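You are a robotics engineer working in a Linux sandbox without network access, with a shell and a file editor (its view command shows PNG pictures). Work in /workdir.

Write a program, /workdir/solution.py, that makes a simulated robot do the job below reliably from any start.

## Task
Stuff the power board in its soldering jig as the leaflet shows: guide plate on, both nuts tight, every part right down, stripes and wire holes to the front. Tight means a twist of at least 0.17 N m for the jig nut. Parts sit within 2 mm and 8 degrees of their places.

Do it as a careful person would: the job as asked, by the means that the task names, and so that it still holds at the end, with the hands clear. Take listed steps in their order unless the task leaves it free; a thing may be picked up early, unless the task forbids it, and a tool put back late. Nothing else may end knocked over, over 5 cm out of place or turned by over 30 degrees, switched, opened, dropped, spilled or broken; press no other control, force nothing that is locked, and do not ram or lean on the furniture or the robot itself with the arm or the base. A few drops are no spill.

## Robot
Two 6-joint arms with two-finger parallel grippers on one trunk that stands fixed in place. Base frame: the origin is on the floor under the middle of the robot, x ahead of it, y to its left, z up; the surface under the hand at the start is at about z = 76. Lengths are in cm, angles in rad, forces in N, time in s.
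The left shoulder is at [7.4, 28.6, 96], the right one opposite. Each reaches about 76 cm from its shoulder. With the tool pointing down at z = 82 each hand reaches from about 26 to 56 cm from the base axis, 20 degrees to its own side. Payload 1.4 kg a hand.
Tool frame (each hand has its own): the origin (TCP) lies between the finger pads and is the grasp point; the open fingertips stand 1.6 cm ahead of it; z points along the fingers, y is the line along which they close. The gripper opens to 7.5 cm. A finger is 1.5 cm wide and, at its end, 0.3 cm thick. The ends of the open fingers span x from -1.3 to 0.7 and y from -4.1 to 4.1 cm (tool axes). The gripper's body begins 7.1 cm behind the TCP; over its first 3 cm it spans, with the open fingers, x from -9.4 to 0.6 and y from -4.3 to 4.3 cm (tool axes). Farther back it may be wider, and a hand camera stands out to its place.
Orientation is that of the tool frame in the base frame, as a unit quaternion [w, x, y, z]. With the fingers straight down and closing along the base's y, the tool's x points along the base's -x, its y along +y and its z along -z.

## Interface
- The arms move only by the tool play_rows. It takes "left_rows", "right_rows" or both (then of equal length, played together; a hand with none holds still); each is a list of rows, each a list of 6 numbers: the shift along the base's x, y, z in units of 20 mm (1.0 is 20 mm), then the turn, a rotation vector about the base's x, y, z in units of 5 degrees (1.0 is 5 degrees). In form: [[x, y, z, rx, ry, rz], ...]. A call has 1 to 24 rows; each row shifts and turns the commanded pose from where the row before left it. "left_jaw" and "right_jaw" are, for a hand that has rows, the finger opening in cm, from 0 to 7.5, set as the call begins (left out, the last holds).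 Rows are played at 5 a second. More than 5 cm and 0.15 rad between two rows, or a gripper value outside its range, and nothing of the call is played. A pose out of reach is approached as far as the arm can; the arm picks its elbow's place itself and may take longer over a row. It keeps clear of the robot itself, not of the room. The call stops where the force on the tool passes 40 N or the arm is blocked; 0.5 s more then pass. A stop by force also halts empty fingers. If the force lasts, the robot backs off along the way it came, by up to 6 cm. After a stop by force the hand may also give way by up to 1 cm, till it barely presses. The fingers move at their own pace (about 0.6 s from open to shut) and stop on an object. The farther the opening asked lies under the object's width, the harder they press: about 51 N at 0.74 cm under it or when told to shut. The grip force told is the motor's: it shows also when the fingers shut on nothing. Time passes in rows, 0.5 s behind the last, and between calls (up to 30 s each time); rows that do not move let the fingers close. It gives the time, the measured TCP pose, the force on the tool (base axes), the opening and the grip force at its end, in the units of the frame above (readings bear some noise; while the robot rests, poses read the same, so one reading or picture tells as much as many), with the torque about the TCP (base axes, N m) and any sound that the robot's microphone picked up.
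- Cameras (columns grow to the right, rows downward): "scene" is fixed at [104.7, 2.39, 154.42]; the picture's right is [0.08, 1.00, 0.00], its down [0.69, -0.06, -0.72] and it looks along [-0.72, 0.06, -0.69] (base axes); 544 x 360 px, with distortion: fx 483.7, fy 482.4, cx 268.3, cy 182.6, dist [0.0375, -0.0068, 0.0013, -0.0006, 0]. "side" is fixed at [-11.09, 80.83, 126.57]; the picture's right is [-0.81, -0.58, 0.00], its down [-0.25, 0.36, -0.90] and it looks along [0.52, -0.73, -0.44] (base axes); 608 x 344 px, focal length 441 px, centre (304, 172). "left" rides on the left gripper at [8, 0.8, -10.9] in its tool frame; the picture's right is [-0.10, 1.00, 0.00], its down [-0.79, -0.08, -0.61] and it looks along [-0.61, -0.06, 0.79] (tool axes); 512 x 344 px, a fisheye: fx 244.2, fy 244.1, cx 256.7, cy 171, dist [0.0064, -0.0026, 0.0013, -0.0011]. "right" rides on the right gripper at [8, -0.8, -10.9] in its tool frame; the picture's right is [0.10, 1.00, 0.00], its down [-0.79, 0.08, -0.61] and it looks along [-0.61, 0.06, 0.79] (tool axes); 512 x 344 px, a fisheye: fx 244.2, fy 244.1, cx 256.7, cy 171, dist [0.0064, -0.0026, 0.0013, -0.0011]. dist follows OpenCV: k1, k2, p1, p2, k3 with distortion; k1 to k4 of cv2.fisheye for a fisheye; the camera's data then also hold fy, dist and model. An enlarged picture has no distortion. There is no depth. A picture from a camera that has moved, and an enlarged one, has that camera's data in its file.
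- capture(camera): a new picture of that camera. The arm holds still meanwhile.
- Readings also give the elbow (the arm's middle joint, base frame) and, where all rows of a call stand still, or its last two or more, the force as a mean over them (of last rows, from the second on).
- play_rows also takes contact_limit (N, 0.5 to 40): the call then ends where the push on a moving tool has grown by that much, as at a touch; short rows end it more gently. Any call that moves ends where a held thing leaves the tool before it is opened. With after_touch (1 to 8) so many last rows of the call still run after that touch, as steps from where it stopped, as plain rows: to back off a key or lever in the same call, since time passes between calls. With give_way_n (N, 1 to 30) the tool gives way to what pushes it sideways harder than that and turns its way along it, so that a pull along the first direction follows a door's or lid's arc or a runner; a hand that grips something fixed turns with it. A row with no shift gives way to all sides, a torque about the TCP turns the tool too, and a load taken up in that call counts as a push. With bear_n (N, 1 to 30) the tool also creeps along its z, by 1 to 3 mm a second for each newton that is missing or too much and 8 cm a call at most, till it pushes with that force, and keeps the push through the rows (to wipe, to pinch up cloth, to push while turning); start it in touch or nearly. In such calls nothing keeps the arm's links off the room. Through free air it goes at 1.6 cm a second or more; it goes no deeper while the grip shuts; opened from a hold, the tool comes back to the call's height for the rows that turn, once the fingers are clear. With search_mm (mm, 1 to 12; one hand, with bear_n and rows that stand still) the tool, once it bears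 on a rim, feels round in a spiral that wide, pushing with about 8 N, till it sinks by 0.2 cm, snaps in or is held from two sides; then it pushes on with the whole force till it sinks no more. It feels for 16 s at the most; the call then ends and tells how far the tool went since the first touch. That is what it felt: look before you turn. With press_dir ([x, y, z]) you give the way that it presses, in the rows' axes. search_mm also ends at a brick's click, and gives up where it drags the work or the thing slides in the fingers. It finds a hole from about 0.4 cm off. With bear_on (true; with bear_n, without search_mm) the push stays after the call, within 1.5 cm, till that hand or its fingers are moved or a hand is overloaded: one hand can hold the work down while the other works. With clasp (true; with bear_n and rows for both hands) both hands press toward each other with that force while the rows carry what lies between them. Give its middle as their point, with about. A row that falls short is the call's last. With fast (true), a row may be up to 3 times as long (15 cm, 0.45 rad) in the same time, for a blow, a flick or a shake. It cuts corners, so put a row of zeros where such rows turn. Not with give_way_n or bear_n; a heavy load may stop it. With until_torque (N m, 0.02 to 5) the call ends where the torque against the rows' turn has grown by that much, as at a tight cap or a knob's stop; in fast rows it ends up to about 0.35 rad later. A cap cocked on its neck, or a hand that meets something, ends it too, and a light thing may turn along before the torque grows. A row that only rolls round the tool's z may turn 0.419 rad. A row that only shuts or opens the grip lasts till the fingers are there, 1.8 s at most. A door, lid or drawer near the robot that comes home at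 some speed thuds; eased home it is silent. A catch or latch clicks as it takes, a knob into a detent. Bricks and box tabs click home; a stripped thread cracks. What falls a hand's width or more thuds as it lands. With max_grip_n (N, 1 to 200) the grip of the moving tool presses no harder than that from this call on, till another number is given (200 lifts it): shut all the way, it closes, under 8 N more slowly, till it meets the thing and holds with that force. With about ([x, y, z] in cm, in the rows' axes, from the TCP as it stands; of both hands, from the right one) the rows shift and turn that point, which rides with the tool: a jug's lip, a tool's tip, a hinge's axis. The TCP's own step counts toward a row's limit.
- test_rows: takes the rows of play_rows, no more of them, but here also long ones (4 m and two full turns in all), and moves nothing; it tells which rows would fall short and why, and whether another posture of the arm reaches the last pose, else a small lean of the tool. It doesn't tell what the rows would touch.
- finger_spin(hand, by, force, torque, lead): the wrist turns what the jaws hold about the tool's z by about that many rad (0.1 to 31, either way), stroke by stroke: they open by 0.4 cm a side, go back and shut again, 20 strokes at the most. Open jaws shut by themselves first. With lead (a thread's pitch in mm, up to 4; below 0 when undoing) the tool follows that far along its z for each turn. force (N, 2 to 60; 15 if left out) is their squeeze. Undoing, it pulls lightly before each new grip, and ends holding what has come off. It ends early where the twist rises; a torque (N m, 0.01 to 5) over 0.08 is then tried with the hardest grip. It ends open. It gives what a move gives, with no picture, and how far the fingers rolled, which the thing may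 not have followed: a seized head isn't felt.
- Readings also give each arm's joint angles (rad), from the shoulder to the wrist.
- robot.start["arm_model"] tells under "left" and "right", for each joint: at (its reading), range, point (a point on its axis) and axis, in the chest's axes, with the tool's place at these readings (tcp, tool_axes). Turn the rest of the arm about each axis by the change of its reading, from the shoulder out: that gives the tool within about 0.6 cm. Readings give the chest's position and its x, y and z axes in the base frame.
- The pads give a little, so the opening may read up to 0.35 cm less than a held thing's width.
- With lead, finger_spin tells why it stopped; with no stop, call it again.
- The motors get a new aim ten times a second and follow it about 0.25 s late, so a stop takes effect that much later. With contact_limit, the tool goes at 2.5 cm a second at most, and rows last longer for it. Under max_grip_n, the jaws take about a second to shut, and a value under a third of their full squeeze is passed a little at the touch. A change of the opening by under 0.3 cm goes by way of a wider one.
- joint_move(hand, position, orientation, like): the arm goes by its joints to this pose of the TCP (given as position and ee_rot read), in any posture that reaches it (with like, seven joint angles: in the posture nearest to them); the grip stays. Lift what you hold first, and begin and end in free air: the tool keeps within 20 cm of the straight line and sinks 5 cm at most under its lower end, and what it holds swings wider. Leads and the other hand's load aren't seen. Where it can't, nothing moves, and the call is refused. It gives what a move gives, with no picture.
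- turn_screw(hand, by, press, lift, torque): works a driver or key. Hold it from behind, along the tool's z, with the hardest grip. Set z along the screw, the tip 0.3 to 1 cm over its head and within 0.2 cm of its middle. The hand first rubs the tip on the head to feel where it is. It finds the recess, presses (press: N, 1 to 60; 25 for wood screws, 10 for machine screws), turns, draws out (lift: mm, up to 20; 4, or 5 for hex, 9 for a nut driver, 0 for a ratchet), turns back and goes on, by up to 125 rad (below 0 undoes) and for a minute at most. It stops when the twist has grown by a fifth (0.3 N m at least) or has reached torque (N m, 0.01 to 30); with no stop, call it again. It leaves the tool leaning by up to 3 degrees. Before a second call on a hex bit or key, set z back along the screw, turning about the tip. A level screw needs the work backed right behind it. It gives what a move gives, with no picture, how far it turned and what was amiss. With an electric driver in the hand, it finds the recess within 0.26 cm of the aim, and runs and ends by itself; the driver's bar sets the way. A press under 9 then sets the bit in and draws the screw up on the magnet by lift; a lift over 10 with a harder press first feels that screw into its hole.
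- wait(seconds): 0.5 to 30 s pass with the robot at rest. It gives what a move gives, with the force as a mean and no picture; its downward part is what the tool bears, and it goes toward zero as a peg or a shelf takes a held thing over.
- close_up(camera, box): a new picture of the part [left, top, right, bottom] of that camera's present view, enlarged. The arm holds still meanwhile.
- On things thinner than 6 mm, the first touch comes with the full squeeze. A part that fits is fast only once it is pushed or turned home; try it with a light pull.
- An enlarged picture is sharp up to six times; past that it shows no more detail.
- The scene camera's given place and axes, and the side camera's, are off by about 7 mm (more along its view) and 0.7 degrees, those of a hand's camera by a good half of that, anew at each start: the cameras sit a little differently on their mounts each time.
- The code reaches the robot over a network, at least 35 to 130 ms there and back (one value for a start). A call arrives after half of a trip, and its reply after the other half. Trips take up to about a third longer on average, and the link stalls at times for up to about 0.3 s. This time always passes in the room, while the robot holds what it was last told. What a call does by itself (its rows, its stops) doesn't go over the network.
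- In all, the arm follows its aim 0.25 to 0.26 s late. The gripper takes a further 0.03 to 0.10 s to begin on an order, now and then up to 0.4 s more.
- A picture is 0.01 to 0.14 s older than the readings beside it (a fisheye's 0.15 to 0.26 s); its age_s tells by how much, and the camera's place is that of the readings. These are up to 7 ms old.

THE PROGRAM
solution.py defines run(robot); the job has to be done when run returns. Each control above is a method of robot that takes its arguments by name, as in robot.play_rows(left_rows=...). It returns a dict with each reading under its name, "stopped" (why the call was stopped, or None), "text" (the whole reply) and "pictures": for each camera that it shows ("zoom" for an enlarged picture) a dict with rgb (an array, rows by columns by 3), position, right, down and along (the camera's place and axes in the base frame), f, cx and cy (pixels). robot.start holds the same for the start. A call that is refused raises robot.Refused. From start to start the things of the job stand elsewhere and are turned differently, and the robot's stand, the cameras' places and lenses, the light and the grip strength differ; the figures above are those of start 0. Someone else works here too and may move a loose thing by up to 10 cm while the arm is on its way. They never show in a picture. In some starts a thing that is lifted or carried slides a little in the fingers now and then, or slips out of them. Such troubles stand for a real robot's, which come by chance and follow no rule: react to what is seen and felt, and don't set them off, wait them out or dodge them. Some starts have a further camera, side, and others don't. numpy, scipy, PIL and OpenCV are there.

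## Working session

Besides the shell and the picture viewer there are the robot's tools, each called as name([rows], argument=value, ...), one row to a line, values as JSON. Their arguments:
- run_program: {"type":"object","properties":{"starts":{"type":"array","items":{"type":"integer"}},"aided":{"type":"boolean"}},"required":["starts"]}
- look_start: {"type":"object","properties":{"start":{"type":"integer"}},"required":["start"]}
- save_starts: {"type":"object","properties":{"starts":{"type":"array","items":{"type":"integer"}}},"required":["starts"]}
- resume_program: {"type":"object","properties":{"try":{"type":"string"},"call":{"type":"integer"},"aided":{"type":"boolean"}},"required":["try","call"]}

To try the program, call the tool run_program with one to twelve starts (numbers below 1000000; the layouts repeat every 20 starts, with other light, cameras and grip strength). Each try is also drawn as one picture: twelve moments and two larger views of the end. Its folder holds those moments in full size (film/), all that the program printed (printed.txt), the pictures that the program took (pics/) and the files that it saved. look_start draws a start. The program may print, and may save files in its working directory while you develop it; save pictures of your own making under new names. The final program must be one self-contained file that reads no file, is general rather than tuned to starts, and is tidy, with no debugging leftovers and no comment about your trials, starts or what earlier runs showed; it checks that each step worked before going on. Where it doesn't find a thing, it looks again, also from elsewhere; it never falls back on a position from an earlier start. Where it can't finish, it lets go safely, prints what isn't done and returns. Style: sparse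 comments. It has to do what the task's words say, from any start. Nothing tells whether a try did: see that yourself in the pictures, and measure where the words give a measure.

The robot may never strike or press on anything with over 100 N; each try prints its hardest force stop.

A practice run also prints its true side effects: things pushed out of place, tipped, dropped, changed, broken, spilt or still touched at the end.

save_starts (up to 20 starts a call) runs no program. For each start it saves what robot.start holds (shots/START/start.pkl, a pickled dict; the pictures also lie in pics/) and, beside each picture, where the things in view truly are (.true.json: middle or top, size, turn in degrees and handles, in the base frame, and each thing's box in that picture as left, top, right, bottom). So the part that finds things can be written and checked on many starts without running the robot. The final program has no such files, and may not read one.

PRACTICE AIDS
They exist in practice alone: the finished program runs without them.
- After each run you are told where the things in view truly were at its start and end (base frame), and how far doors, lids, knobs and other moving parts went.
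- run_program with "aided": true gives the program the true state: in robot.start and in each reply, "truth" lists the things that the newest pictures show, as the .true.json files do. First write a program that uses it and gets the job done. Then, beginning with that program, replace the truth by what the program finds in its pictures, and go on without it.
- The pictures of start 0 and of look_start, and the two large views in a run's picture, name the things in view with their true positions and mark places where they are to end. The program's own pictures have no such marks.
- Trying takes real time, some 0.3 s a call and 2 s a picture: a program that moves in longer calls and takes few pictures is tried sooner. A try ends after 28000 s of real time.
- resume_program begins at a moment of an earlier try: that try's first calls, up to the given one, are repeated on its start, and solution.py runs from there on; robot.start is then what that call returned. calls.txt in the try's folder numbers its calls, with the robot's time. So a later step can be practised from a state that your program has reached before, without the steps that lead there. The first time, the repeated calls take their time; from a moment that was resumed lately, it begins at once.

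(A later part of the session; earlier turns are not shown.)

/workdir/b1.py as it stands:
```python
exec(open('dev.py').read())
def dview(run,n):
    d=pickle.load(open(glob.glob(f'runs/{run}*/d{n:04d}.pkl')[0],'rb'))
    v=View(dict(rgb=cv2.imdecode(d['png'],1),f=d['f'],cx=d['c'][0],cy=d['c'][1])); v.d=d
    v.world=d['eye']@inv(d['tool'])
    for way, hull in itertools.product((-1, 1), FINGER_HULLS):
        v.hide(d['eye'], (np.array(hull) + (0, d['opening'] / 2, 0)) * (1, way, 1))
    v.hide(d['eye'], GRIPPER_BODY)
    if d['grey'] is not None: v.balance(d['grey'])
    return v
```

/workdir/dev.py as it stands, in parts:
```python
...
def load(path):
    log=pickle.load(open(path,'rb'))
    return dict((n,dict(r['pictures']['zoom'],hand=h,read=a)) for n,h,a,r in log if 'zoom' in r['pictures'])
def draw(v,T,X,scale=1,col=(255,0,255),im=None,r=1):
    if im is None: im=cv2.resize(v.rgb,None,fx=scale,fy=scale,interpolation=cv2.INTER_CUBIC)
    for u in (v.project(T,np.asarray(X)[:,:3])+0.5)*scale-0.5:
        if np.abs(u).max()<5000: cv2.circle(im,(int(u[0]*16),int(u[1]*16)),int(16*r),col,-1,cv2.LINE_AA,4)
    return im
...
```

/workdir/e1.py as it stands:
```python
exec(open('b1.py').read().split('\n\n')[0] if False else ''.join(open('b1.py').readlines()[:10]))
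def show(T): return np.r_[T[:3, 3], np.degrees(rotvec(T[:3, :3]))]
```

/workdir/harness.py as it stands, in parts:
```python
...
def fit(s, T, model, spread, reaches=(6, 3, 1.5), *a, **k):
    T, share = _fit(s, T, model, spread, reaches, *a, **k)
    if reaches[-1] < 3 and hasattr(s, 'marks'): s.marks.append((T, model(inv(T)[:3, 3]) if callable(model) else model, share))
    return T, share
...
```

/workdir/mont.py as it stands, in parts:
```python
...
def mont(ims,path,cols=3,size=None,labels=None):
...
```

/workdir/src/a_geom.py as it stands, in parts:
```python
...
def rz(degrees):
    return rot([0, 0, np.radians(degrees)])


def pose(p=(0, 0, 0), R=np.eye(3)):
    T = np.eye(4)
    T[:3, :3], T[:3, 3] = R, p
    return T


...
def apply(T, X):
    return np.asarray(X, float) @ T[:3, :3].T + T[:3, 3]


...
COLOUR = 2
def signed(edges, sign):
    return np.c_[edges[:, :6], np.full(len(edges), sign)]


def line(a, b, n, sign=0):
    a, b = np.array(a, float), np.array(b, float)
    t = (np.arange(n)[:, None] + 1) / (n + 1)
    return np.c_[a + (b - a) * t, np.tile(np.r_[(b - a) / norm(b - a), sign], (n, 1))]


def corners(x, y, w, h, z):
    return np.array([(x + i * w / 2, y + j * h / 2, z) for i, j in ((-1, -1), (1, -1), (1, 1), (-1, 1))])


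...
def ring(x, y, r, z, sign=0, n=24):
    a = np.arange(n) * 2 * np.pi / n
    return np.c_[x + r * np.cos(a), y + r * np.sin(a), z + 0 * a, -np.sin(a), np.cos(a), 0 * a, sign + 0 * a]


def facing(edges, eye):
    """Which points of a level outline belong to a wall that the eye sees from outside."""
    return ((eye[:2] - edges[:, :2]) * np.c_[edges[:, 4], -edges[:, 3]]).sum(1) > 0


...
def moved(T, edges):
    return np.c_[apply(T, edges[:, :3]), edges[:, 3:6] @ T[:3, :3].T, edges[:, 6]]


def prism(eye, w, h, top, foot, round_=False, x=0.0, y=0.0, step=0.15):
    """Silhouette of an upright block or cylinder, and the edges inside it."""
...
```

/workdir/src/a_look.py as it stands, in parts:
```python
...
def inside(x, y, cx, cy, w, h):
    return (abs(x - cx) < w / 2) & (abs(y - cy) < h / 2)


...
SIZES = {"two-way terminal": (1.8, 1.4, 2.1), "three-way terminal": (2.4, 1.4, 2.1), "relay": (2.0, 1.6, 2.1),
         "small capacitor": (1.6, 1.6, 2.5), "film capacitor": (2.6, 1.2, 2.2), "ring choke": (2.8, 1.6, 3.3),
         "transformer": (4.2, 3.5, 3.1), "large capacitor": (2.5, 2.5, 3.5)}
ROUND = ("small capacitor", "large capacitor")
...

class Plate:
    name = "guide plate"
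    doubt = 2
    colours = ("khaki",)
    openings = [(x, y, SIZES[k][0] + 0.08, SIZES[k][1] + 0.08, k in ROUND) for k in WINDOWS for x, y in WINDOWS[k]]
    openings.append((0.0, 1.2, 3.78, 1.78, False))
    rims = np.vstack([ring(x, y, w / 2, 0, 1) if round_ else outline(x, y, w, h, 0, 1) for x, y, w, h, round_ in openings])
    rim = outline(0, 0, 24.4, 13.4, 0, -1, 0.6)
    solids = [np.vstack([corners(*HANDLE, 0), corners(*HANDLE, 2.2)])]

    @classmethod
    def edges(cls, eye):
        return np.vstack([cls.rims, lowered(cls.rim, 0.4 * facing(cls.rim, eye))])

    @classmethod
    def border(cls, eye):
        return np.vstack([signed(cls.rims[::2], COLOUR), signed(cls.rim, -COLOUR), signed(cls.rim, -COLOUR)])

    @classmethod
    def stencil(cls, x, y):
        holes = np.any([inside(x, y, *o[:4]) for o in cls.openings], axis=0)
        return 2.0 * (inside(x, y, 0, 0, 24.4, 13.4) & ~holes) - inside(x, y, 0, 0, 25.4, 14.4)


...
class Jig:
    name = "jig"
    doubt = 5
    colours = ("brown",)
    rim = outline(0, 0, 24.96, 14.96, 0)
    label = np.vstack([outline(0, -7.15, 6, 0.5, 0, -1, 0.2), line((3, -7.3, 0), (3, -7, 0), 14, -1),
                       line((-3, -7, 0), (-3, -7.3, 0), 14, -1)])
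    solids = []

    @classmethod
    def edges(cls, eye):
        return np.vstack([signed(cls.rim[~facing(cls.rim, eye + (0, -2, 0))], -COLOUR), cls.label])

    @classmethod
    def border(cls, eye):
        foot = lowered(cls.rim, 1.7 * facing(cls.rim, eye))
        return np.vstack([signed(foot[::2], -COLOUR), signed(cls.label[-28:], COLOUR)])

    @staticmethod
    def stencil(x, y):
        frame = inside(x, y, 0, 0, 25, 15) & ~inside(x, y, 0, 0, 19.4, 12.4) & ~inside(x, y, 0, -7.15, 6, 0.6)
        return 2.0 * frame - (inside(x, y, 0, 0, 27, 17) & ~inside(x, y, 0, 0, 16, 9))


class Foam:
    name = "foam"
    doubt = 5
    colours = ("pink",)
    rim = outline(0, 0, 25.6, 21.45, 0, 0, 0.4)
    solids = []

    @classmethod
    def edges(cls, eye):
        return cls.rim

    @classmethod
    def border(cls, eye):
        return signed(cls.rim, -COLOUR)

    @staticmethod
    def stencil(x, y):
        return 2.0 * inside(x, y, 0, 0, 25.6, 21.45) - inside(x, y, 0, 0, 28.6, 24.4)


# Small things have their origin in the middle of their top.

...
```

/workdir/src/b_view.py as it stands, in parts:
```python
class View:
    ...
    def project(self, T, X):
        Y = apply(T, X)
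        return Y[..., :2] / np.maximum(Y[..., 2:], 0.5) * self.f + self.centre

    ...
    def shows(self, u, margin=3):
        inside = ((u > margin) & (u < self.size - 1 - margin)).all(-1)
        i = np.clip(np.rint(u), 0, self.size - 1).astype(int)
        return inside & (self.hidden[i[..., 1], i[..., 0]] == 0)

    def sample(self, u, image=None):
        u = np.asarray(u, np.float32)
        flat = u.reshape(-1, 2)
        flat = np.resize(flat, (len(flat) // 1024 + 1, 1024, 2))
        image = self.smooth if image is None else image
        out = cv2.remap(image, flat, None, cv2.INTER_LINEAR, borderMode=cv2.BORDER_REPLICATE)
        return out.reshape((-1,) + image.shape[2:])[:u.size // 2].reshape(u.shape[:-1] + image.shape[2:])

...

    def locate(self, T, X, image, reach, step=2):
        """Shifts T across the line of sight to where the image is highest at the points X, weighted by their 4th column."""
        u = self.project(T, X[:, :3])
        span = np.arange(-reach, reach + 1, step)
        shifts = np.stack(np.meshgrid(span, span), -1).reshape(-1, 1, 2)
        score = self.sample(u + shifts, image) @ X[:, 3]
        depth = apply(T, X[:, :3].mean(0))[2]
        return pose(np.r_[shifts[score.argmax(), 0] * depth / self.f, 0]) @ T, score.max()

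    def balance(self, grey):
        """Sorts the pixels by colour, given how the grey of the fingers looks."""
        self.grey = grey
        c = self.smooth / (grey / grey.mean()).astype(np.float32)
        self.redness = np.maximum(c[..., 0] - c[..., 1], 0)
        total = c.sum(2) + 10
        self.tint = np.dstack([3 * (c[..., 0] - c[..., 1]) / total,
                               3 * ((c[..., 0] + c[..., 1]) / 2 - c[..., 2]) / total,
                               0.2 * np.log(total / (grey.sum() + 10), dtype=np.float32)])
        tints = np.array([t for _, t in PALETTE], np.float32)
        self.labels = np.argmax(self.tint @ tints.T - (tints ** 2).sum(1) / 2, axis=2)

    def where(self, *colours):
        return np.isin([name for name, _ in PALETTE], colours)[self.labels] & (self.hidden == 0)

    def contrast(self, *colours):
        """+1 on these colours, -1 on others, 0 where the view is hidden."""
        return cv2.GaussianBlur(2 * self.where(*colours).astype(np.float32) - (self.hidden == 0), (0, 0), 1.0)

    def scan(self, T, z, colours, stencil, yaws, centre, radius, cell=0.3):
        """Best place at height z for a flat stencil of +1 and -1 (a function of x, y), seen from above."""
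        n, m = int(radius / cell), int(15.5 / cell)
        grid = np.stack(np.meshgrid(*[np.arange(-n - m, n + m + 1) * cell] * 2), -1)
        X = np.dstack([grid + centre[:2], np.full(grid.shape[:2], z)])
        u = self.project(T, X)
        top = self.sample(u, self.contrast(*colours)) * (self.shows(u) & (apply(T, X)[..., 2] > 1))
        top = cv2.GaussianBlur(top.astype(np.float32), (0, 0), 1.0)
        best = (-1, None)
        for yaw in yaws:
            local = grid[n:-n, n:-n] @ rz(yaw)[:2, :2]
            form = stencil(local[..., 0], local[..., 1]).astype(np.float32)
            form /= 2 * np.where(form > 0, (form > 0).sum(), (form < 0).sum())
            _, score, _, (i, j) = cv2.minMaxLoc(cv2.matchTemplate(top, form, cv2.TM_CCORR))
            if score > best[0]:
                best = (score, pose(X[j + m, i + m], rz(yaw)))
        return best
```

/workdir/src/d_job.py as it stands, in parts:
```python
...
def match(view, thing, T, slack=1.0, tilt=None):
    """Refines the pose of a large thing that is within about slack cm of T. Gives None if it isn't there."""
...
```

View /workdir/v/a.png

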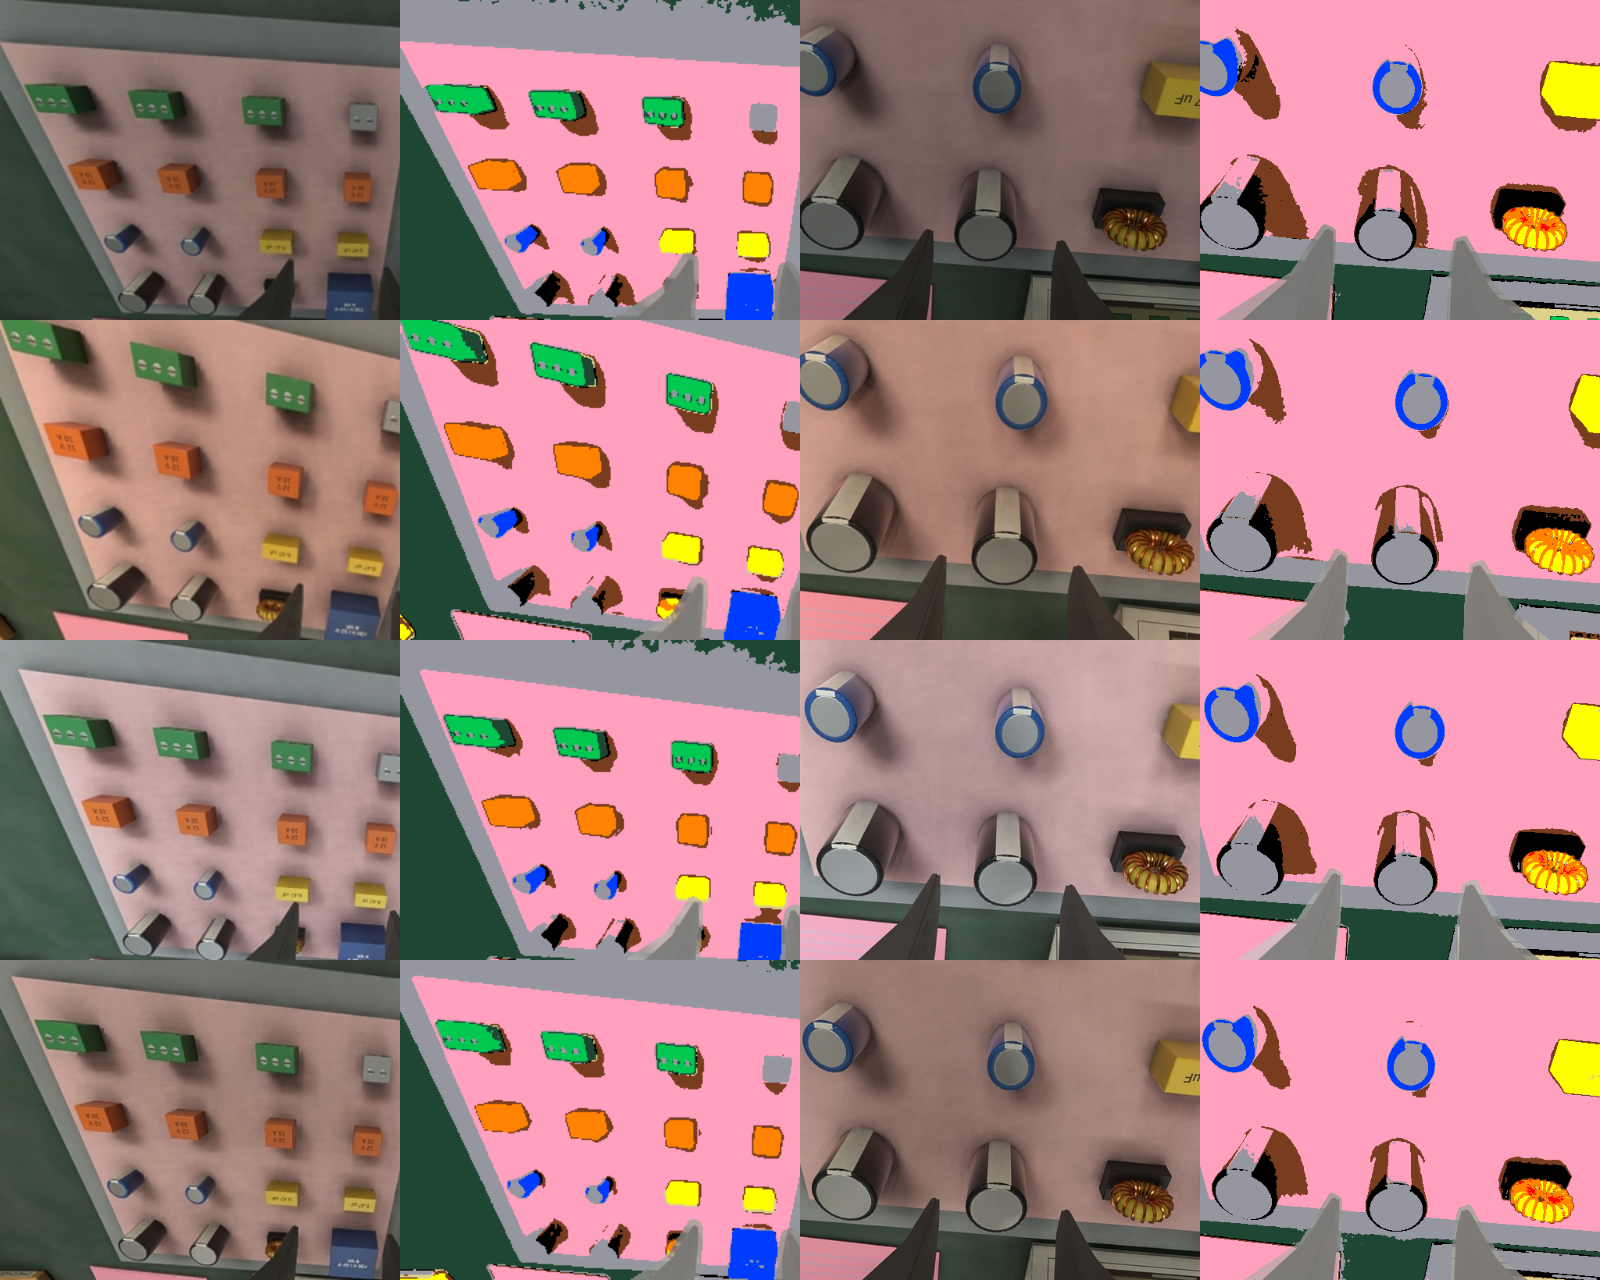

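```bash
cd /workdir && cat > e6.py <<'E'
exec(open('e1.py').read())
TRUE={'transformer':[(52.4,-8.4)],'ring choke':[(52.4,-15.2)],'large capacitor':[(52.4,-21.6),(52.4,-27.6)],'small capacitor':[(47.2,-21.6),(47.2,-27.6)],
 'film capacitor':[(47,-8.4),(47,-14.8)],'relay':[(42.2,y) for y in (-8.4,-14.8,-21.6,-27.6)],'three-way terminal':[(37.6,y) for y in (-14.8,-21.6,-27.6)],'two-way terminal':[(37.6,-8.4)]}
def views(run):
    n0,cp=pickle.load(open(f'runs/{run}/cp_plate.pkl','rb'))
    ns=[int(f[-8:-4]) for f in sorted(glob.glob(f'runs/{run}/d*.pkl')) if int(f[-8:-4])>n0]
    return cp,[dview(run,n) for n in ns]
RUNS=('016_start0','016_start1','016_start5','016_start7')
E
cat > e7.py <<'E'
exec(open('e6.py').read())
ims=[]
for run in RUNS[::2]:
    cp,V=views(run)
    for i,box in ((16,(130,30,330,230)),(16,(120,180,320,380)),(16,(312,180,512,380)),(18,(150,150,350,350))):
        im=V[i].rgb[box[1]:box[3],box[0]:box[2]]
        ims.append(cv2.resize(np.clip((im/255.)**0.7*255,0,255).astype(np.uint8),(400,400),interpolation=cv2.INTER_CUBIC))
mont(ims,'v/a.png',4)
E
python e7.py
```

```text
(no output)
```

View /workdir/v/a.png

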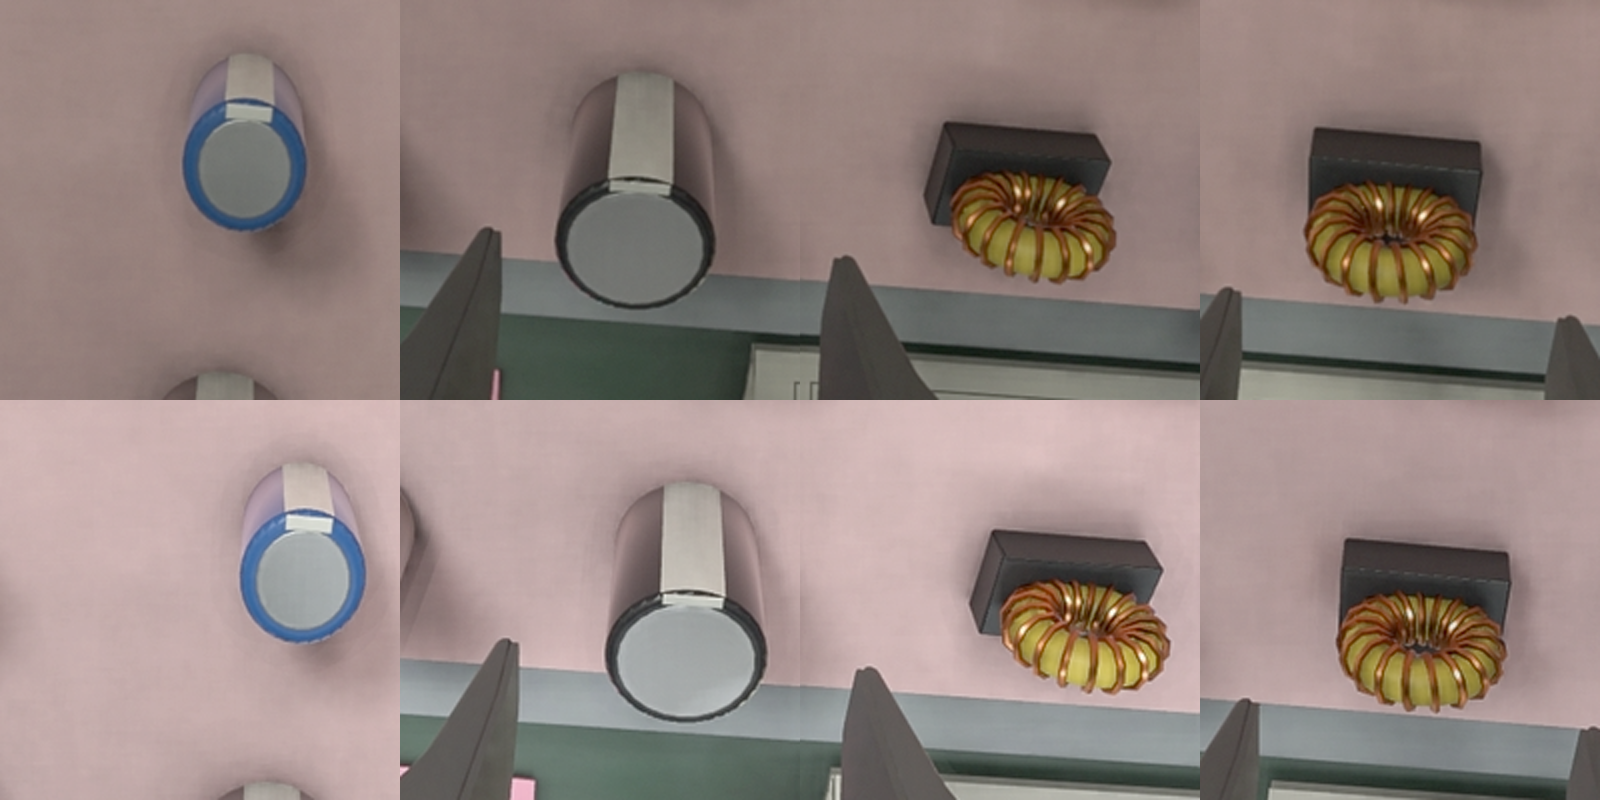

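```bash
cd /workdir && cp -r src src_v2 && python - <<'E'
s=open('src/a_look.py').read()
s=s[:s.index('# Small things have their origin')]
s=s.replace('''class Plate:
    name''','''class Large:
    cell, extent, levels, enough = 0.3, 15.5, (0,), 0.2
    solids = []

    @classmethod
    def image(cls, view):
        return view.contrast(*cls.colours)


class Plate(Large):
    name''')
for n in ('Board','Jig','Foam'): s=s.replace('class %s:'%n,'class %s(Large):'%n)
s=s.replace('''-1)])
    solids = []
''','''-1)])
''').replace('''0, 0, 0.4)
    solids = []
''','''0, 0, 0.4)
''')
s+='''class Block:
    """A small thing. Its origin is the middle of its top."""
    cell, enough, round_, depth, period = 0.1, 0.55, False, 0.55, 180

    def __init__(self, name, *colours):
        self.name, self.colours = name, colours
        self.size = self.length, self.width, self.height = SIZES[name]
        self.extent = np.hypot(self.length, self.width) / 2 + 0.5
        self.levels = (0, -self.height)
        top = ring(0, 0, self.length / 2, 0, n=12)[:, :3] if self.round_ else corners(0, 0, self.length, self.width, 0)
        self.solid = np.vstack([top, top - (0, 0, self.height)])

    def image(self, view):
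        return view.contrast(*self.colours)

    def stencil(self, x, y):
        return 2.0 * inside(x, y, 0, 0, self.length, self.width) - inside(x, y, 0, 0, self.length + 0.8, self.width + 0.8)

    def border(self, eye):
        return signed(prism(eye, self.length, self.width, 0, -self.height, self.round_)[0], -COLOUR)

    def edges(self, eye):
        return np.vstack(prism(eye, self.length - 0.04, self.width - 0.04, -0.01, 0.01 - self.height))


class Choke(Block):
    depth, enough = 1.15, 0.5

    def __init__(self, *args):
        super().__init__(*args)
        self.levels = (-2.3, -3.3)

    def image(self, view):
        return view.contrast("black", "orange", "yellow", "red")

    def border(self, eye):
        return self.edges(eye)

    def edges(self, eye):
        base = signed(prism(eye, self.length - 0.02, self.width - 0.02, -2.3, -self.height)[0], 1)
        toward = (eye - base[:, :3]) / norm(eye - base[:, :3], axis=1, keepdims=True)
        passing = base[:, None, :3] + toward[:, None] * np.arange(0, 4, 0.2)[:, None] + (0, 0, 1.3)
        base = base[(np.hypot(norm(passing[..., ::2], axis=2) - 0.8, passing[..., 1]) > 0.65).all(1)]
        a = np.radians(np.arange(-20, 201, 8))
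        out, along = np.c_[np.cos(a), 0 * a, np.sin(a)], np.c_[-np.sin(a), 0 * a, np.cos(a)]
        core = 0.8 * out - (0, 0, 1.3)
        side = np.cross(along, eye - core)
        side *= np.sign((side * out).sum(1, keepdims=True)) / norm(side, axis=1, keepdims=True)
        return np.vstack([base, np.c_[core + 0.48 * side, np.cross(eye - core, side), np.full(len(a), -COLOUR)]])


class Can(Block):
    """An upright capacitor with a bright top in a dark rim, and a stripe down its front."""
    round_, period, enough = True, 360, 0.3

    def __init__(self, name, disc, stripe, *colours):
        super().__init__(name, *colours)
        self.disc, self.stripe, self.levels = disc, stripe, (0,)

    def image(self, view):
        brightness = np.log(view.smooth[..., 0] + 10)
        return np.clip(5 * (brightness - cv2.GaussianBlur(brightness, (0, 0), 5)), -1, 1)

    def stencil(self, x, y):
        r = np.hypot(x, y)
        return 1.0 * (abs(r - self.disc + 0.2) < 0.15) - (abs(r - (self.disc + self.length / 2) / 2) < 0.09)

    def border(self, eye):
        return ring(0, 0, self.disc, 0, -1, 40)

    def edges(self, eye):
        r = self.length / 2
        rim = ring(0, 0, r - 0.02, -0.05, 1, 40)
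        x, y = self.stripe, -np.sqrt(r ** 2 - self.stripe ** 2)
        stripe = [line((-x, y, -0.3), (-x, y, -self.height), 12, -1), line((x, y, -self.height), (x, y, -0.3), 12, -1),
                  line((-x, y, -self.height), (x, y, -self.height), 6, -1)]
        return np.vstack([self.border(eye), rim[~facing(rim, eye)]] + stripe * int(eye[1] < -abs(eye[0]) / 2))


class Knurled(Block):
    round_, depth, period = True, 0.25, None

    def stencil(self, x, y):
        r = np.hypot(x, y)
        return 2.0 * (r < 1.2) - (r < 1.6)

    def edges(self, eye):
        return np.vstack([prism(eye, 2.44, 2.44, -0.05, -0.8, True, step=0.3)[0], ring(0, 0, 0.32, 0, 1, 36)])


NUT = Knurled("nut", "yellow", "khaki")
PARTS = [Block("two-way terminal", "grey"), Block("three-way terminal", "green"), Block("relay", "orange", "red"),
         Can("small capacitor", 0.6, 0.31, "blue"), Block("film capacitor", "yellow"),
         Choke("ring choke", "orange", "yellow", "red"), Block("transformer", "blue"), Can("large capacitor", 1.08, 0.49, "black")]
'''
s=s.replace('"large capacitor": (2.5, 2.5, 3.5)}','"large capacitor": (2.5, 2.5, 3.5), "nut": (2.4, 2.4, 0.8)}')
open('src/a_look.py','w').write(s)
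s=open('src/b_view.py').read()
s=s[:s.index('    def scan(')]
i=s.index('    def locate('); j=s.index('    def balance(')
s=s[:i]+s[j:]
s+='''    def scan(self, thing, centre, radius, yaws):
        """Level poses at the centre's height where the view is like a thing's stencil of +1 and -1, the best first."""
        n, m = int(radius / thing.cell), int(thing.extent / thing.cell)
        grid = np.stack(np.meshgrid(*[np.arange(-n - m, n + m + 1) * thing.cell] * 2), -1)
        X, image, layers = np.dstack([grid, 0 * grid[..., 0]]) + centre, thing.image(self), []
        for level in thing.levels:
            u = self.project(self.world, X + (0, 0, level))
            layers.append(self.sample(u, image) * (self.shows(u) & (apply(self.world, X)[..., 2] > 1)))
        top, scores = cv2.GaussianBlur(np.min(layers, 0).astype(np.float32), (0, 0), 3 * thing.cell), []
        for yaw in yaws:
            local = grid[n:-n, n:-n] @ rz(yaw)[:2, :2]
            form = thing.stencil(local[..., 0], local[..., 1]).astype(np.float32)
            form /= 2 * np.where(form > 0, (form > 0).sum(), (form < 0).sum())
            scores.append(cv2.matchTemplate(top, form, cv2.TM_CCORR))
        best = np.max(scores, 0)
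        peaks = np.argwhere((best > thing.enough) & (best == cv2.dilate(best, np.ones((15, 15)))))
        self.scores = sorted(best[tuple(peaks.T)])[::-1]
        return [pose(X[j + m, i + m], rz(yaws[np.argmax([s[j, i] for s in scores])]))
                for j, i in sorted(peaks, key=lambda p: -best[tuple(p)])]
'''
open('src/b_view.py','w').write(s)
E
cat > e8.py <<'E'
exec(open('e6.py').read())
for run in RUNS:
    cp,V=views(run)
    z0=cp['where']['Plate'][2,3]-2.2
    for vi in (0,2,3,4):
        v=V[vi]
        # level by foam
        c=v.scan(Foam,np.array([45,-18,z0]),8,np.arange(-100,-79,2))
        F=match(v,Foam,v.world@c[0],2.0); F=match(v,Foam,F,0.4) if F is not None else None
        if F is None: print('no foam'); continue
        v.world=F@inv(pose((45.72,-18,77.5),rz(-90)))
        out=[]
        for k in PARTS:
            t=time.time()
            k.enough=0.15
            c=v.scan(k,np.array([45.7,-18,77.5+k.height]),14,[-90] if k.round_ else np.arange(-165,-14,15))
            good=[min(norm(T[:2,3]-p) for p in TRUE[k.name])<0.5 for T in c]
            out.append('%s %s | %.2f'%(k.name[:5],' '.join('%.2f'%s for s,g in zip(v.scores,good) if g),max([s for s,g in zip(v.scores,good) if not g]+[0])))
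        print(run[-1],vi,'; '.join(out),'%.2fs'%(time.time()-t))
E
python e8.py
```

```text
0 0 two-w 0.71 | 0.49; three 0.60 0.50 | 0.43; relay 0.75 0.75 0.74 0.72 | 0.25; small  | 0.43; film   | 0.63; ring   | 0.71; trans  | 0.60; large  | 0.53 0.05s
0 2 two-w 0.75 | 0.49; three 0.54 0.50 | 0.61; relay 0.78 0.75 0.72 | 0.78; small 0.43 | 0.63; film  0.73 | 0.75; ring   | 0.75; trans  | 0.64; large  | 0.32 0.05s
0 3 two-w  | 0.80; three  | 0.64; relay 0.79 | 0.80; small 0.21 | 0.42; film   | 0.74; ring   | 0.78; trans  | 0.56; large  | 0.42 0.05s
0 4 two-w  | 0.71; three  | 0.67; relay  | 0.79; small 0.22 0.21 | 0.56; film   | 0.75; ring   | 0.74; trans  | 0.79; large  | 0.44 0.06s
1 0 two-w 0.76 | 0.49; three  | 0.54; relay 0.77 0.77 0.77 0.76 | 0.26; small 0.25 | 0.41; film  0.72 0.55 | 0.21; ring   | 0.72; trans  | 0.55; large 0.51 0.47 | 0.32 0.04s
1 2 two-w 0.79 | 0.57; three 0.70 0.60 | 0.69; relay 0.82 0.79 0.74 | 0.80; small 0.50 | 0.63; film  0.77 0.76 | 0.24; ring   | 0.77; trans  | 0.64; large  | 0.46 0.05s
1 3 two-w 0.80 | 0.60; three  | 0.68; relay 0.78 | 0.81; small 0.34 | 0.48; film   | 0.77; ring   | 0.83; trans  | 0.63; large 0.28 0.21 | 0.43 0.05s
1 4 two-w  | 0.61; three 0.66 | 0.68; relay 0.80 | 0.83; small  | 0.67; film  0.76 | 0.78; ring   | 0.79; trans  | 0.78; large  | 0.35 0.05s
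5 0 two-w 0.73 | 0.47; three 0.55 0.49 0.45 | 0.25; relay 0.72 0.72 0.71 0.68 | 0.26; small 0.26 0.24 | 0.42; film  0.65 0.50 | 0.24; ring   | 0.72; trans  | 0.68; large 0.57 | 0.36 0.06s
5 2 two-w 0.74 | 0.52; three 0.65 0.63 0.56 | 0.26; relay 0.80 0.76 0.74 0.69 | 0.27; small 0.77 0.57 | 0.40; film  0.70 0.70 | 0.25; ring   | 0.76; trans 0.56 | 0.24; large 0.42 0.33 | 0.35 0.07s
5 3 two-w 0.79 | 0.55; three  | 0.62; relay  | 0.80; small  | 0.51; film   | 0.72; ring   | 0.79; trans  | 0.57; large  | 0.52 0.05s
5 4 two-w  | 0.62; three  | 0.68; relay  | 0.80; small  | 0.68; film   | 0.74; ring   | 0.77; trans  | 0.76; large  | 0.46 0.05s
7 0 two-w 0.74 | 0.48; three 0.70 0.55 | 0.49; relay 0.76 0.75 0.74 0.73 | 0.25; small 0.37 0.30 | 0.42; film  0.71 | 0.64; ring   | 0.71; trans  | 0.60; large 0.59 0.51 | 0.32 0.05s
7 2 two-w 0.75 | 0.51; three 0.58 | 0.74; relay 0.76 0.75 | 0.77; small  | 0.76; film  0.71 | 0.70; ring   | 0.76; trans  | 0.77; large  | 0.55 0.05s
7 3 two-w 0.81 | 0.56; three  | 0.66; relay 0.79 | 0.82; small 0.36 | 0.57; film   | 0.77; ring   | 0.80; trans  | 0.53; large  | 0.53 0.05s
7 4 two-w  | 0.73; three  | 0.71; relay  | 0.81; small  | 0.76; film   | 0.75; ring   | 0.77; trans  | 0.77; large  | 0.45 0.05s
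```

```bash
cd /workdir && cat > e8.py <<'E'
exec(open('e6.py').read())
ims=[]
for run in RUNS[::2]:
    cp,V=views(run)
    z0=cp['where']['Plate'][2,3]-2.2
    for vi in (0,2,3,4):
        v=V[vi]; W=v.world.copy()
        c=v.scan(Foam,np.array([45,-18,z0]),8,np.arange(-100,-79,2))
        F=match(v,Foam,v.world@c[0],2.0); F=match(v,Foam,F,0.4) if F is not None else None
        print(show(inv(cp['where']['Plate'])@inv(W)@F), v.points, np.sqrt(np.diag(v.covariance))*[1,1,1,57,57,57])
        v.world=F@inv(pose((45.72,-18,77.5),rz(-90)))
        im=draw(v,F,Foam.rim,r=0.7)
        for k in PARTS:
            for p in TRUE[k.name]: draw(v,v.world@pose((*p,77.5+k.height),rz(-90)),k.solid,im=im,col=(0,255,255),r=0.7)
        ims.append(im[40:330])
mont(ims,'v/a.png',3)
E
python e8.py
```

```text
[27.955 -0.484 -2.951 -0.47  -2.471  0.372] 171 [0.084 0.083 0.242 0.961 0.947 0.351]
[28.79  -0.907 -2.031  0.226  3.677 -0.179] 176 [0.224 0.032 0.095 0.709 1.948 0.219]
[27.84  -0.681 -2.873  0.405 -5.711 -0.178] 181 [0.114 0.03  0.105 0.647 1.043 0.211]
[28.981 -0.725 -2.75   0.624  7.273  0.259] 171 [0.143 0.031 0.107 0.642 1.268 0.224]
[27.862 -0.312 -2.512 -0.361 -1.306  0.851] 170 [0.072 0.078 0.216 0.815 0.955 0.344]
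[28.354 -0.662 -2.093  0.032 -0.058  0.25 ] 167 [0.28  0.03  0.102 0.773 2.419 0.208]
[27.579 -0.42  -2.688  0.215 -6.216  0.156] 173 [0.144 0.029 0.088 0.595 1.191 0.208]
[28.579 -0.207 -2.85   0.995  6.321  0.511] 166 [0.14  0.031 0.148 0.679 1.377 0.221]
```

View /workdir/v/a.png

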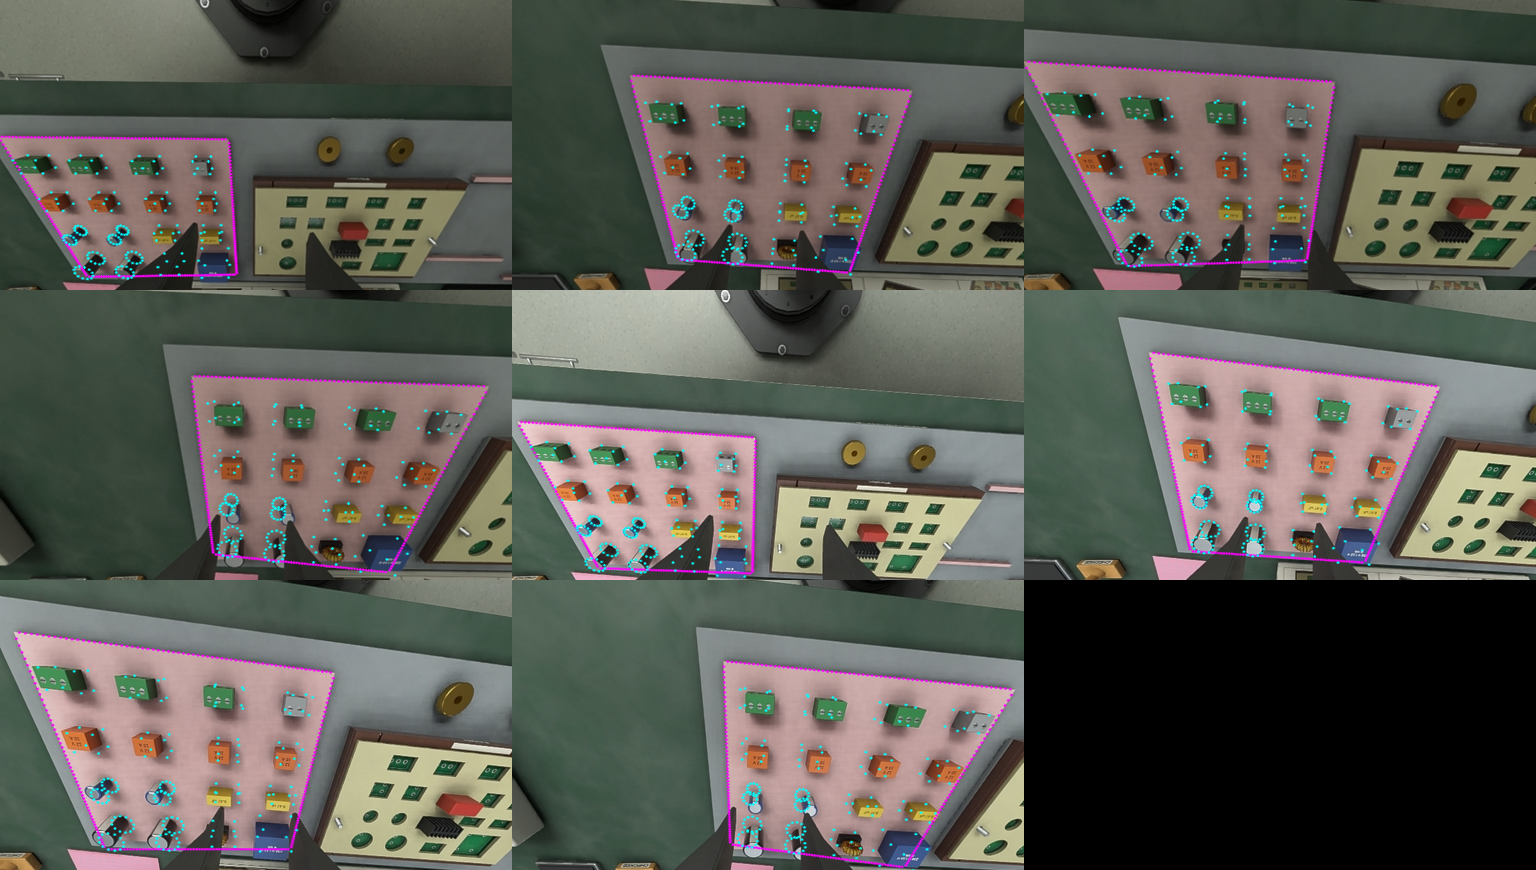

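```bash
cd /workdir && cat >> e6.py <<'E'
def TP(k,p): return pose((*p,77.5+k.height),rz(-90))
def register(v,W):
    ks=[k for k in PARTS if k.name[:3] in ('thr','rel','fil','tra')]
    def model(f): return lambda eye: np.vstack([moved(TP(k,p)@np.eye(4),f(k)(apply(inv(TP(k,p)),eye)))[::2] for k in ks for p in TRUE[k.name]])
    O=pose((45,-18,79))
    shift=lambda m: (lambda eye: moved(inv(O),m(apply(O,eye))))
    col=v.contrast('green','orange','red','yellow','blue')*30
    T,_=v.fit(W@O,shift(model(lambda k:k.border)),(1,1,1,.03,.03,.03),(20,14,10,6,4),col)
    allm=lambda eye: np.vstack([moved(TP(k,p),k.edges(apply(inv(TP(k,p)),eye))) for k in PARTS for p in TRUE[k.name] if k.name[:4]!='ring'])
    T,s=v.fit(T,shift(allm),(1,1,1,.03,.03,.03),(5,3,2,1.5),col)
    return T@inv(O),s
E
cat > e9.py <<'E'
exec(open('e6.py').read())
R={}
for run in RUNS:
    cp,V=views(run)
    A=cp['where']['Plate']@inv(pose((46.4,10,79.7),rz(-90)))
    for vi,v in enumerate(V):
        W0=v.world@A
        W,s=register(v,W0); 
        R[run,vi]=(W,s,v.points)
        if run==RUNS[2]: print(vi,round(s,2),v.points,show(inv(W0@pose((45,-18,79)))@W@pose((45,-18,79))))
pickle.dump(R,open('reg.pkl','wb'))
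E
python e9.py
cat > e8.py <<'E'
exec(open('e6.py').read())
R=pickle.load(open('reg.pkl','rb'))
for run in RUNS:
    cp,V=views(run)
    for vi in (0,2,3,4,9,15):
        v=V[vi]; v.world,s,_=R[run,vi]
        out=[]
        for k in PARTS:
            k.enough=0.15
            c=v.scan(k,np.array([45.7,-18,77.5+k.height]),14,[-90] if k.round_ else np.arange(-165,-14,15))
            good=[min(norm(T[:2,3]-p) for p in TRUE[k.name])<0.6 for T in c]
            out.append('%s %s | %.2f'%(k.name[:5],' '.join('%.2f'%s for s,g in zip(v.scores,good) if g),max([s for s,g in zip(v.scores,good) if not g]+[0])))
        print(run[-1],vi,round(s,2),'; '.join(out).replace('0.','.'))
E
python e8.py
```

```text
0 0.91 1236 [ 0.329  0.148  0.057 -0.013  0.099  1.05 ]
1 0.95 972 [ 0.521 -0.074  0.304 -0.236 -0.426  0.47 ]
2 0.92 1226 [ 0.014 -0.301  0.162 -0.425  0.236  0.225]
3 0.9 1247 [ 0.252 -0.19   0.083 -0.098 -0.226  0.131]
4 0.92 1199 [ 0.447 -0.091  0.243 -0.3   -0.521  0.54 ]
5 0.97 817 [ 0.216 -0.154  0.224 -0.126 -0.368  0.036]
6 0.98 286 [ 0.244 -0.106  0.204  0.126 -0.574  0.325]
7 0.93 966 [ 0.37  -0.131  0.427 -0.23  -0.373  0.392]
8 0.91 487 [ 0.296 -0.156  0.52  -0.116 -0.571  0.18 ]
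9 0.97 920 [-0.136 -0.257  0.204 -0.445  0.335  0.595]
10 0.96 410 [ 0.479 -0.328  0.437 -0.433 -0.998  0.142]
11 0.93 677 [ 0.25  -0.337  0.202 -0.529 -0.311  0.134]
12 0.93 382 [ 0.525 -0.29   0.391 -0.328 -1.044  0.221]
13 0.92 335 [ 0.178 -0.191  0.15  -0.282 -0.171  0.394]
14 0.15 39 [-0.208 -0.049  0.244  1.405  0.998  1.205]
15 0.95 728 [-0.184 -0.323  0.116 -0.495  0.619  0.107]
16 0.24 98 [ 0.627  0.042 -0.459 -1.208 -1.635  0.086]
17 0.96 638 [ 0.139 -0.304 -0.135 -0.314  0.034  0.008]
18 0.92 350 [ 0.427 -0.208  0.077  0.068 -0.823  0.228]
19 0.98 346 [ 0.344 -0.211  0.031 -0.36  -0.972 -0.088]
20 0.94 222 [ 0.381 -0.212 -0.002  0.032 -1.042  0.245]
21 0.94 795 [ 0.24  -0.126  0.151 -0.104 -0.383  0.308]
22 0.93 421 [ 0.394 -0.005  0.021  0.178 -1.02   0.464]
23 0.93 1066 [ 0.01  -0.134 -0.062 -0.289  0.083  0.553]
24 0.97 490 [ 0.224 -0.083  0.106 -0.169 -0.546  0.185]
0 0 0.87 two-w .64 | .49; three .59 .48 .38 | .24; relay .73 .72 .71 .70 | .25; small  | .41; film  .60 .57 | .23; ring   | .71; trans .71 | .25; large .53 | .37
0 2 0.89 two-w .73 | .51; three .58 .56 .49 | .25; relay .78 .77 .77 .73 | .27; small .61 .39 | .45; film  .74 .73 | .24; ring   | .73; trans .63 | .25; large .29 .19 | .32
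0 3 0.87 two-w .83 | .60; three .63 .53 .44 | .25; relay .81 .78 .78 .76 | .28; small .41 .27 | .41; film  .75 .70 | .24; ring   | .76; trans .72 | .24; large .47 .38 | .33
0 4 0.95 two-w .67 | .61; three .64 .64 .62 | .26; relay .80 .79 .78 .76 | .27; small .59 .32 | .46; film  .75 .73 | .25; ring   | .74; trans .77 | .24; large .61 .22 | .33
0 9 0.97 two-w  | .52; three .53 .43 .26 | .29; relay .88 .86 .81 | .28; small .76 .52 | .51; film  .82 .24 | .28; ring  .49 | .66; trans .74 | .24; large .61 | .37
0 15 0.94 two-w  | .55; three  | .29; relay .51 .23 .15 | .29; small .73 .66 | .49; film  .89 .37 | .28; ring  .59 | .79; trans .79 | .18; large .61 .53 | .30
1 0 0.86 two-w .74 | .50; three .48 .43 .40 | .24; relay .75 .74 .74 .72 | .26; small .25 | .40; film  .69 .53 | .19; ring   | .73; trans  | .50; large .50 .47 | .32
1 2 0.95 two-w .78 | .56; three .72 .66 .60 | .25; relay .83 .80 .80 .75 | .28; small .63 .47 | .44; film  .76 .76 | .25; ring   | .77; trans .64 | .24; large .45 .16 | .32
1 3 0.9 two-w .84 | .63; three .64 .52 | .49; relay .81 .80 .79 .78 | .28; small .47 .40 | .43; film  .78 .77 | .25; ring   | .82; trans .77 | .24; large .46 .36 | .32
1 4 0.95 two-w .58 | .61; three .71 .67 .62 | .26; relay .83 .80 .78 .78 | .28; small .68 .44 | .44; film  .77 .75 | .25; ring   | .78; trans .76 | .24; large .35 .30 | .35
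1 9 0.97 two-w  | .52; three .52 .41 .16 | .29; relay .88 .85 .82 | .28; small .77 .32 | .53; film  .81 | .28; ring  .33 | .62; trans .61 | .24; large .59 | .36
1 15 0.93 two-w  | .54; three  | .29; relay .80 .53 .26 | .29; small .72 .67 | .54; film  .88 .22 | .28; ring   | .79; trans .71 | .22; large .65 .55 | .27
5 0 0.91 two-w .71 | .47; three .55 .48 .43 | .25; relay .71 .70 .70 .66 | .26; small .26 .24 | .42; film  .62 .48 | .24; ring   | .72; trans .74 | .24; large .56 | .36
5 2 0.92 two-w .73 | .52; three .65 .62 .55 | .26; relay .78 .75 .73 .68 | .27; small .78 .55 | .40; film  .70 .69 | .25; ring   | .76; trans .56 | .24; large .42 .34 | .34
5 3 0.9 two-w .82 | .60; three .62 .47 .40 | .26; relay .77 .77 .77 .76 | .27; small .51 .43 | .42; film  .68 .63 | .24; ring   | .79; trans .64 | .23; large .58 .52 | .35
5 4 0.92 two-w .57 | .65; three .65 .62 .61 | .26; relay .79 .76 .75 .74 | .27; small .75 .36 | .48; film  .72 .71 | .25; ring   | .75; trans .73 | .23; large .66 | .41
5 9 0.97 two-w  | .52; three .52 .42 .21 | .30; relay .89 .86 .81 | .29; small .80 .50 | .54; film  .80 | .29; ring  .50 | .65; trans .68 | .26; large .63 | .36
5 15 0.95 two-w  | .53; three  | .29; relay .60 .30 .15 | .30; small .74 .68 | .48; film  .89 .38 | .28; ring  .57 | .79; trans .81 | .18; large .66 .61 | .33
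7 0 0.91 two-w .70 | .48; three .68 .52 .44 | .24; relay .74 .72 .72 .71 | .26; small .39 .30 | .42; film  .70 .61 | .22; ring   | .71; trans .63 | .17; large .59 .51 | .30
7 2 0.94 two-w .73 | .50; three .70 .70 .58 | .25; relay .78 .76 .76 .75 | .27; small .77 .62 | .43; film  .73 .69 | .24; ring   | .76; trans .74 | .24; large .57 .31 | .34
7 3 0.9 two-w .82 | .60; three .60 .58 .49 | .26; relay .80 .78 .78 .76 | .27; small .57 .43 | .41; film  .74 .70 | .25; ring   | .79; trans .68 | .23; large .55 .45 | .31
7 4 0.95 two-w .68 | .63; three .70 .67 .66 | .26; relay .81 .77 .76 .75 | .27; small .81 .79 | .50; film  .75 .73 | .24; ring   | .75; trans .74 | .25; large .64 .18 | .37
7 9 0.97 two-w  | .51; three .50 .39 .20 | .29; relay .89 .86 .84 | .30; small .79 .75 | .55; film  .81 | .28; ring  .49 | .64; trans .69 | .25; large .70 | .36
7 15 0.95 two-w  | .57; three  | .29; relay .82 .53 .22 | .29; small .77 .72 | .45; film  .89 .40 | .28; ring   | .80; trans .81 | .18; large .70 .66 | .31
```

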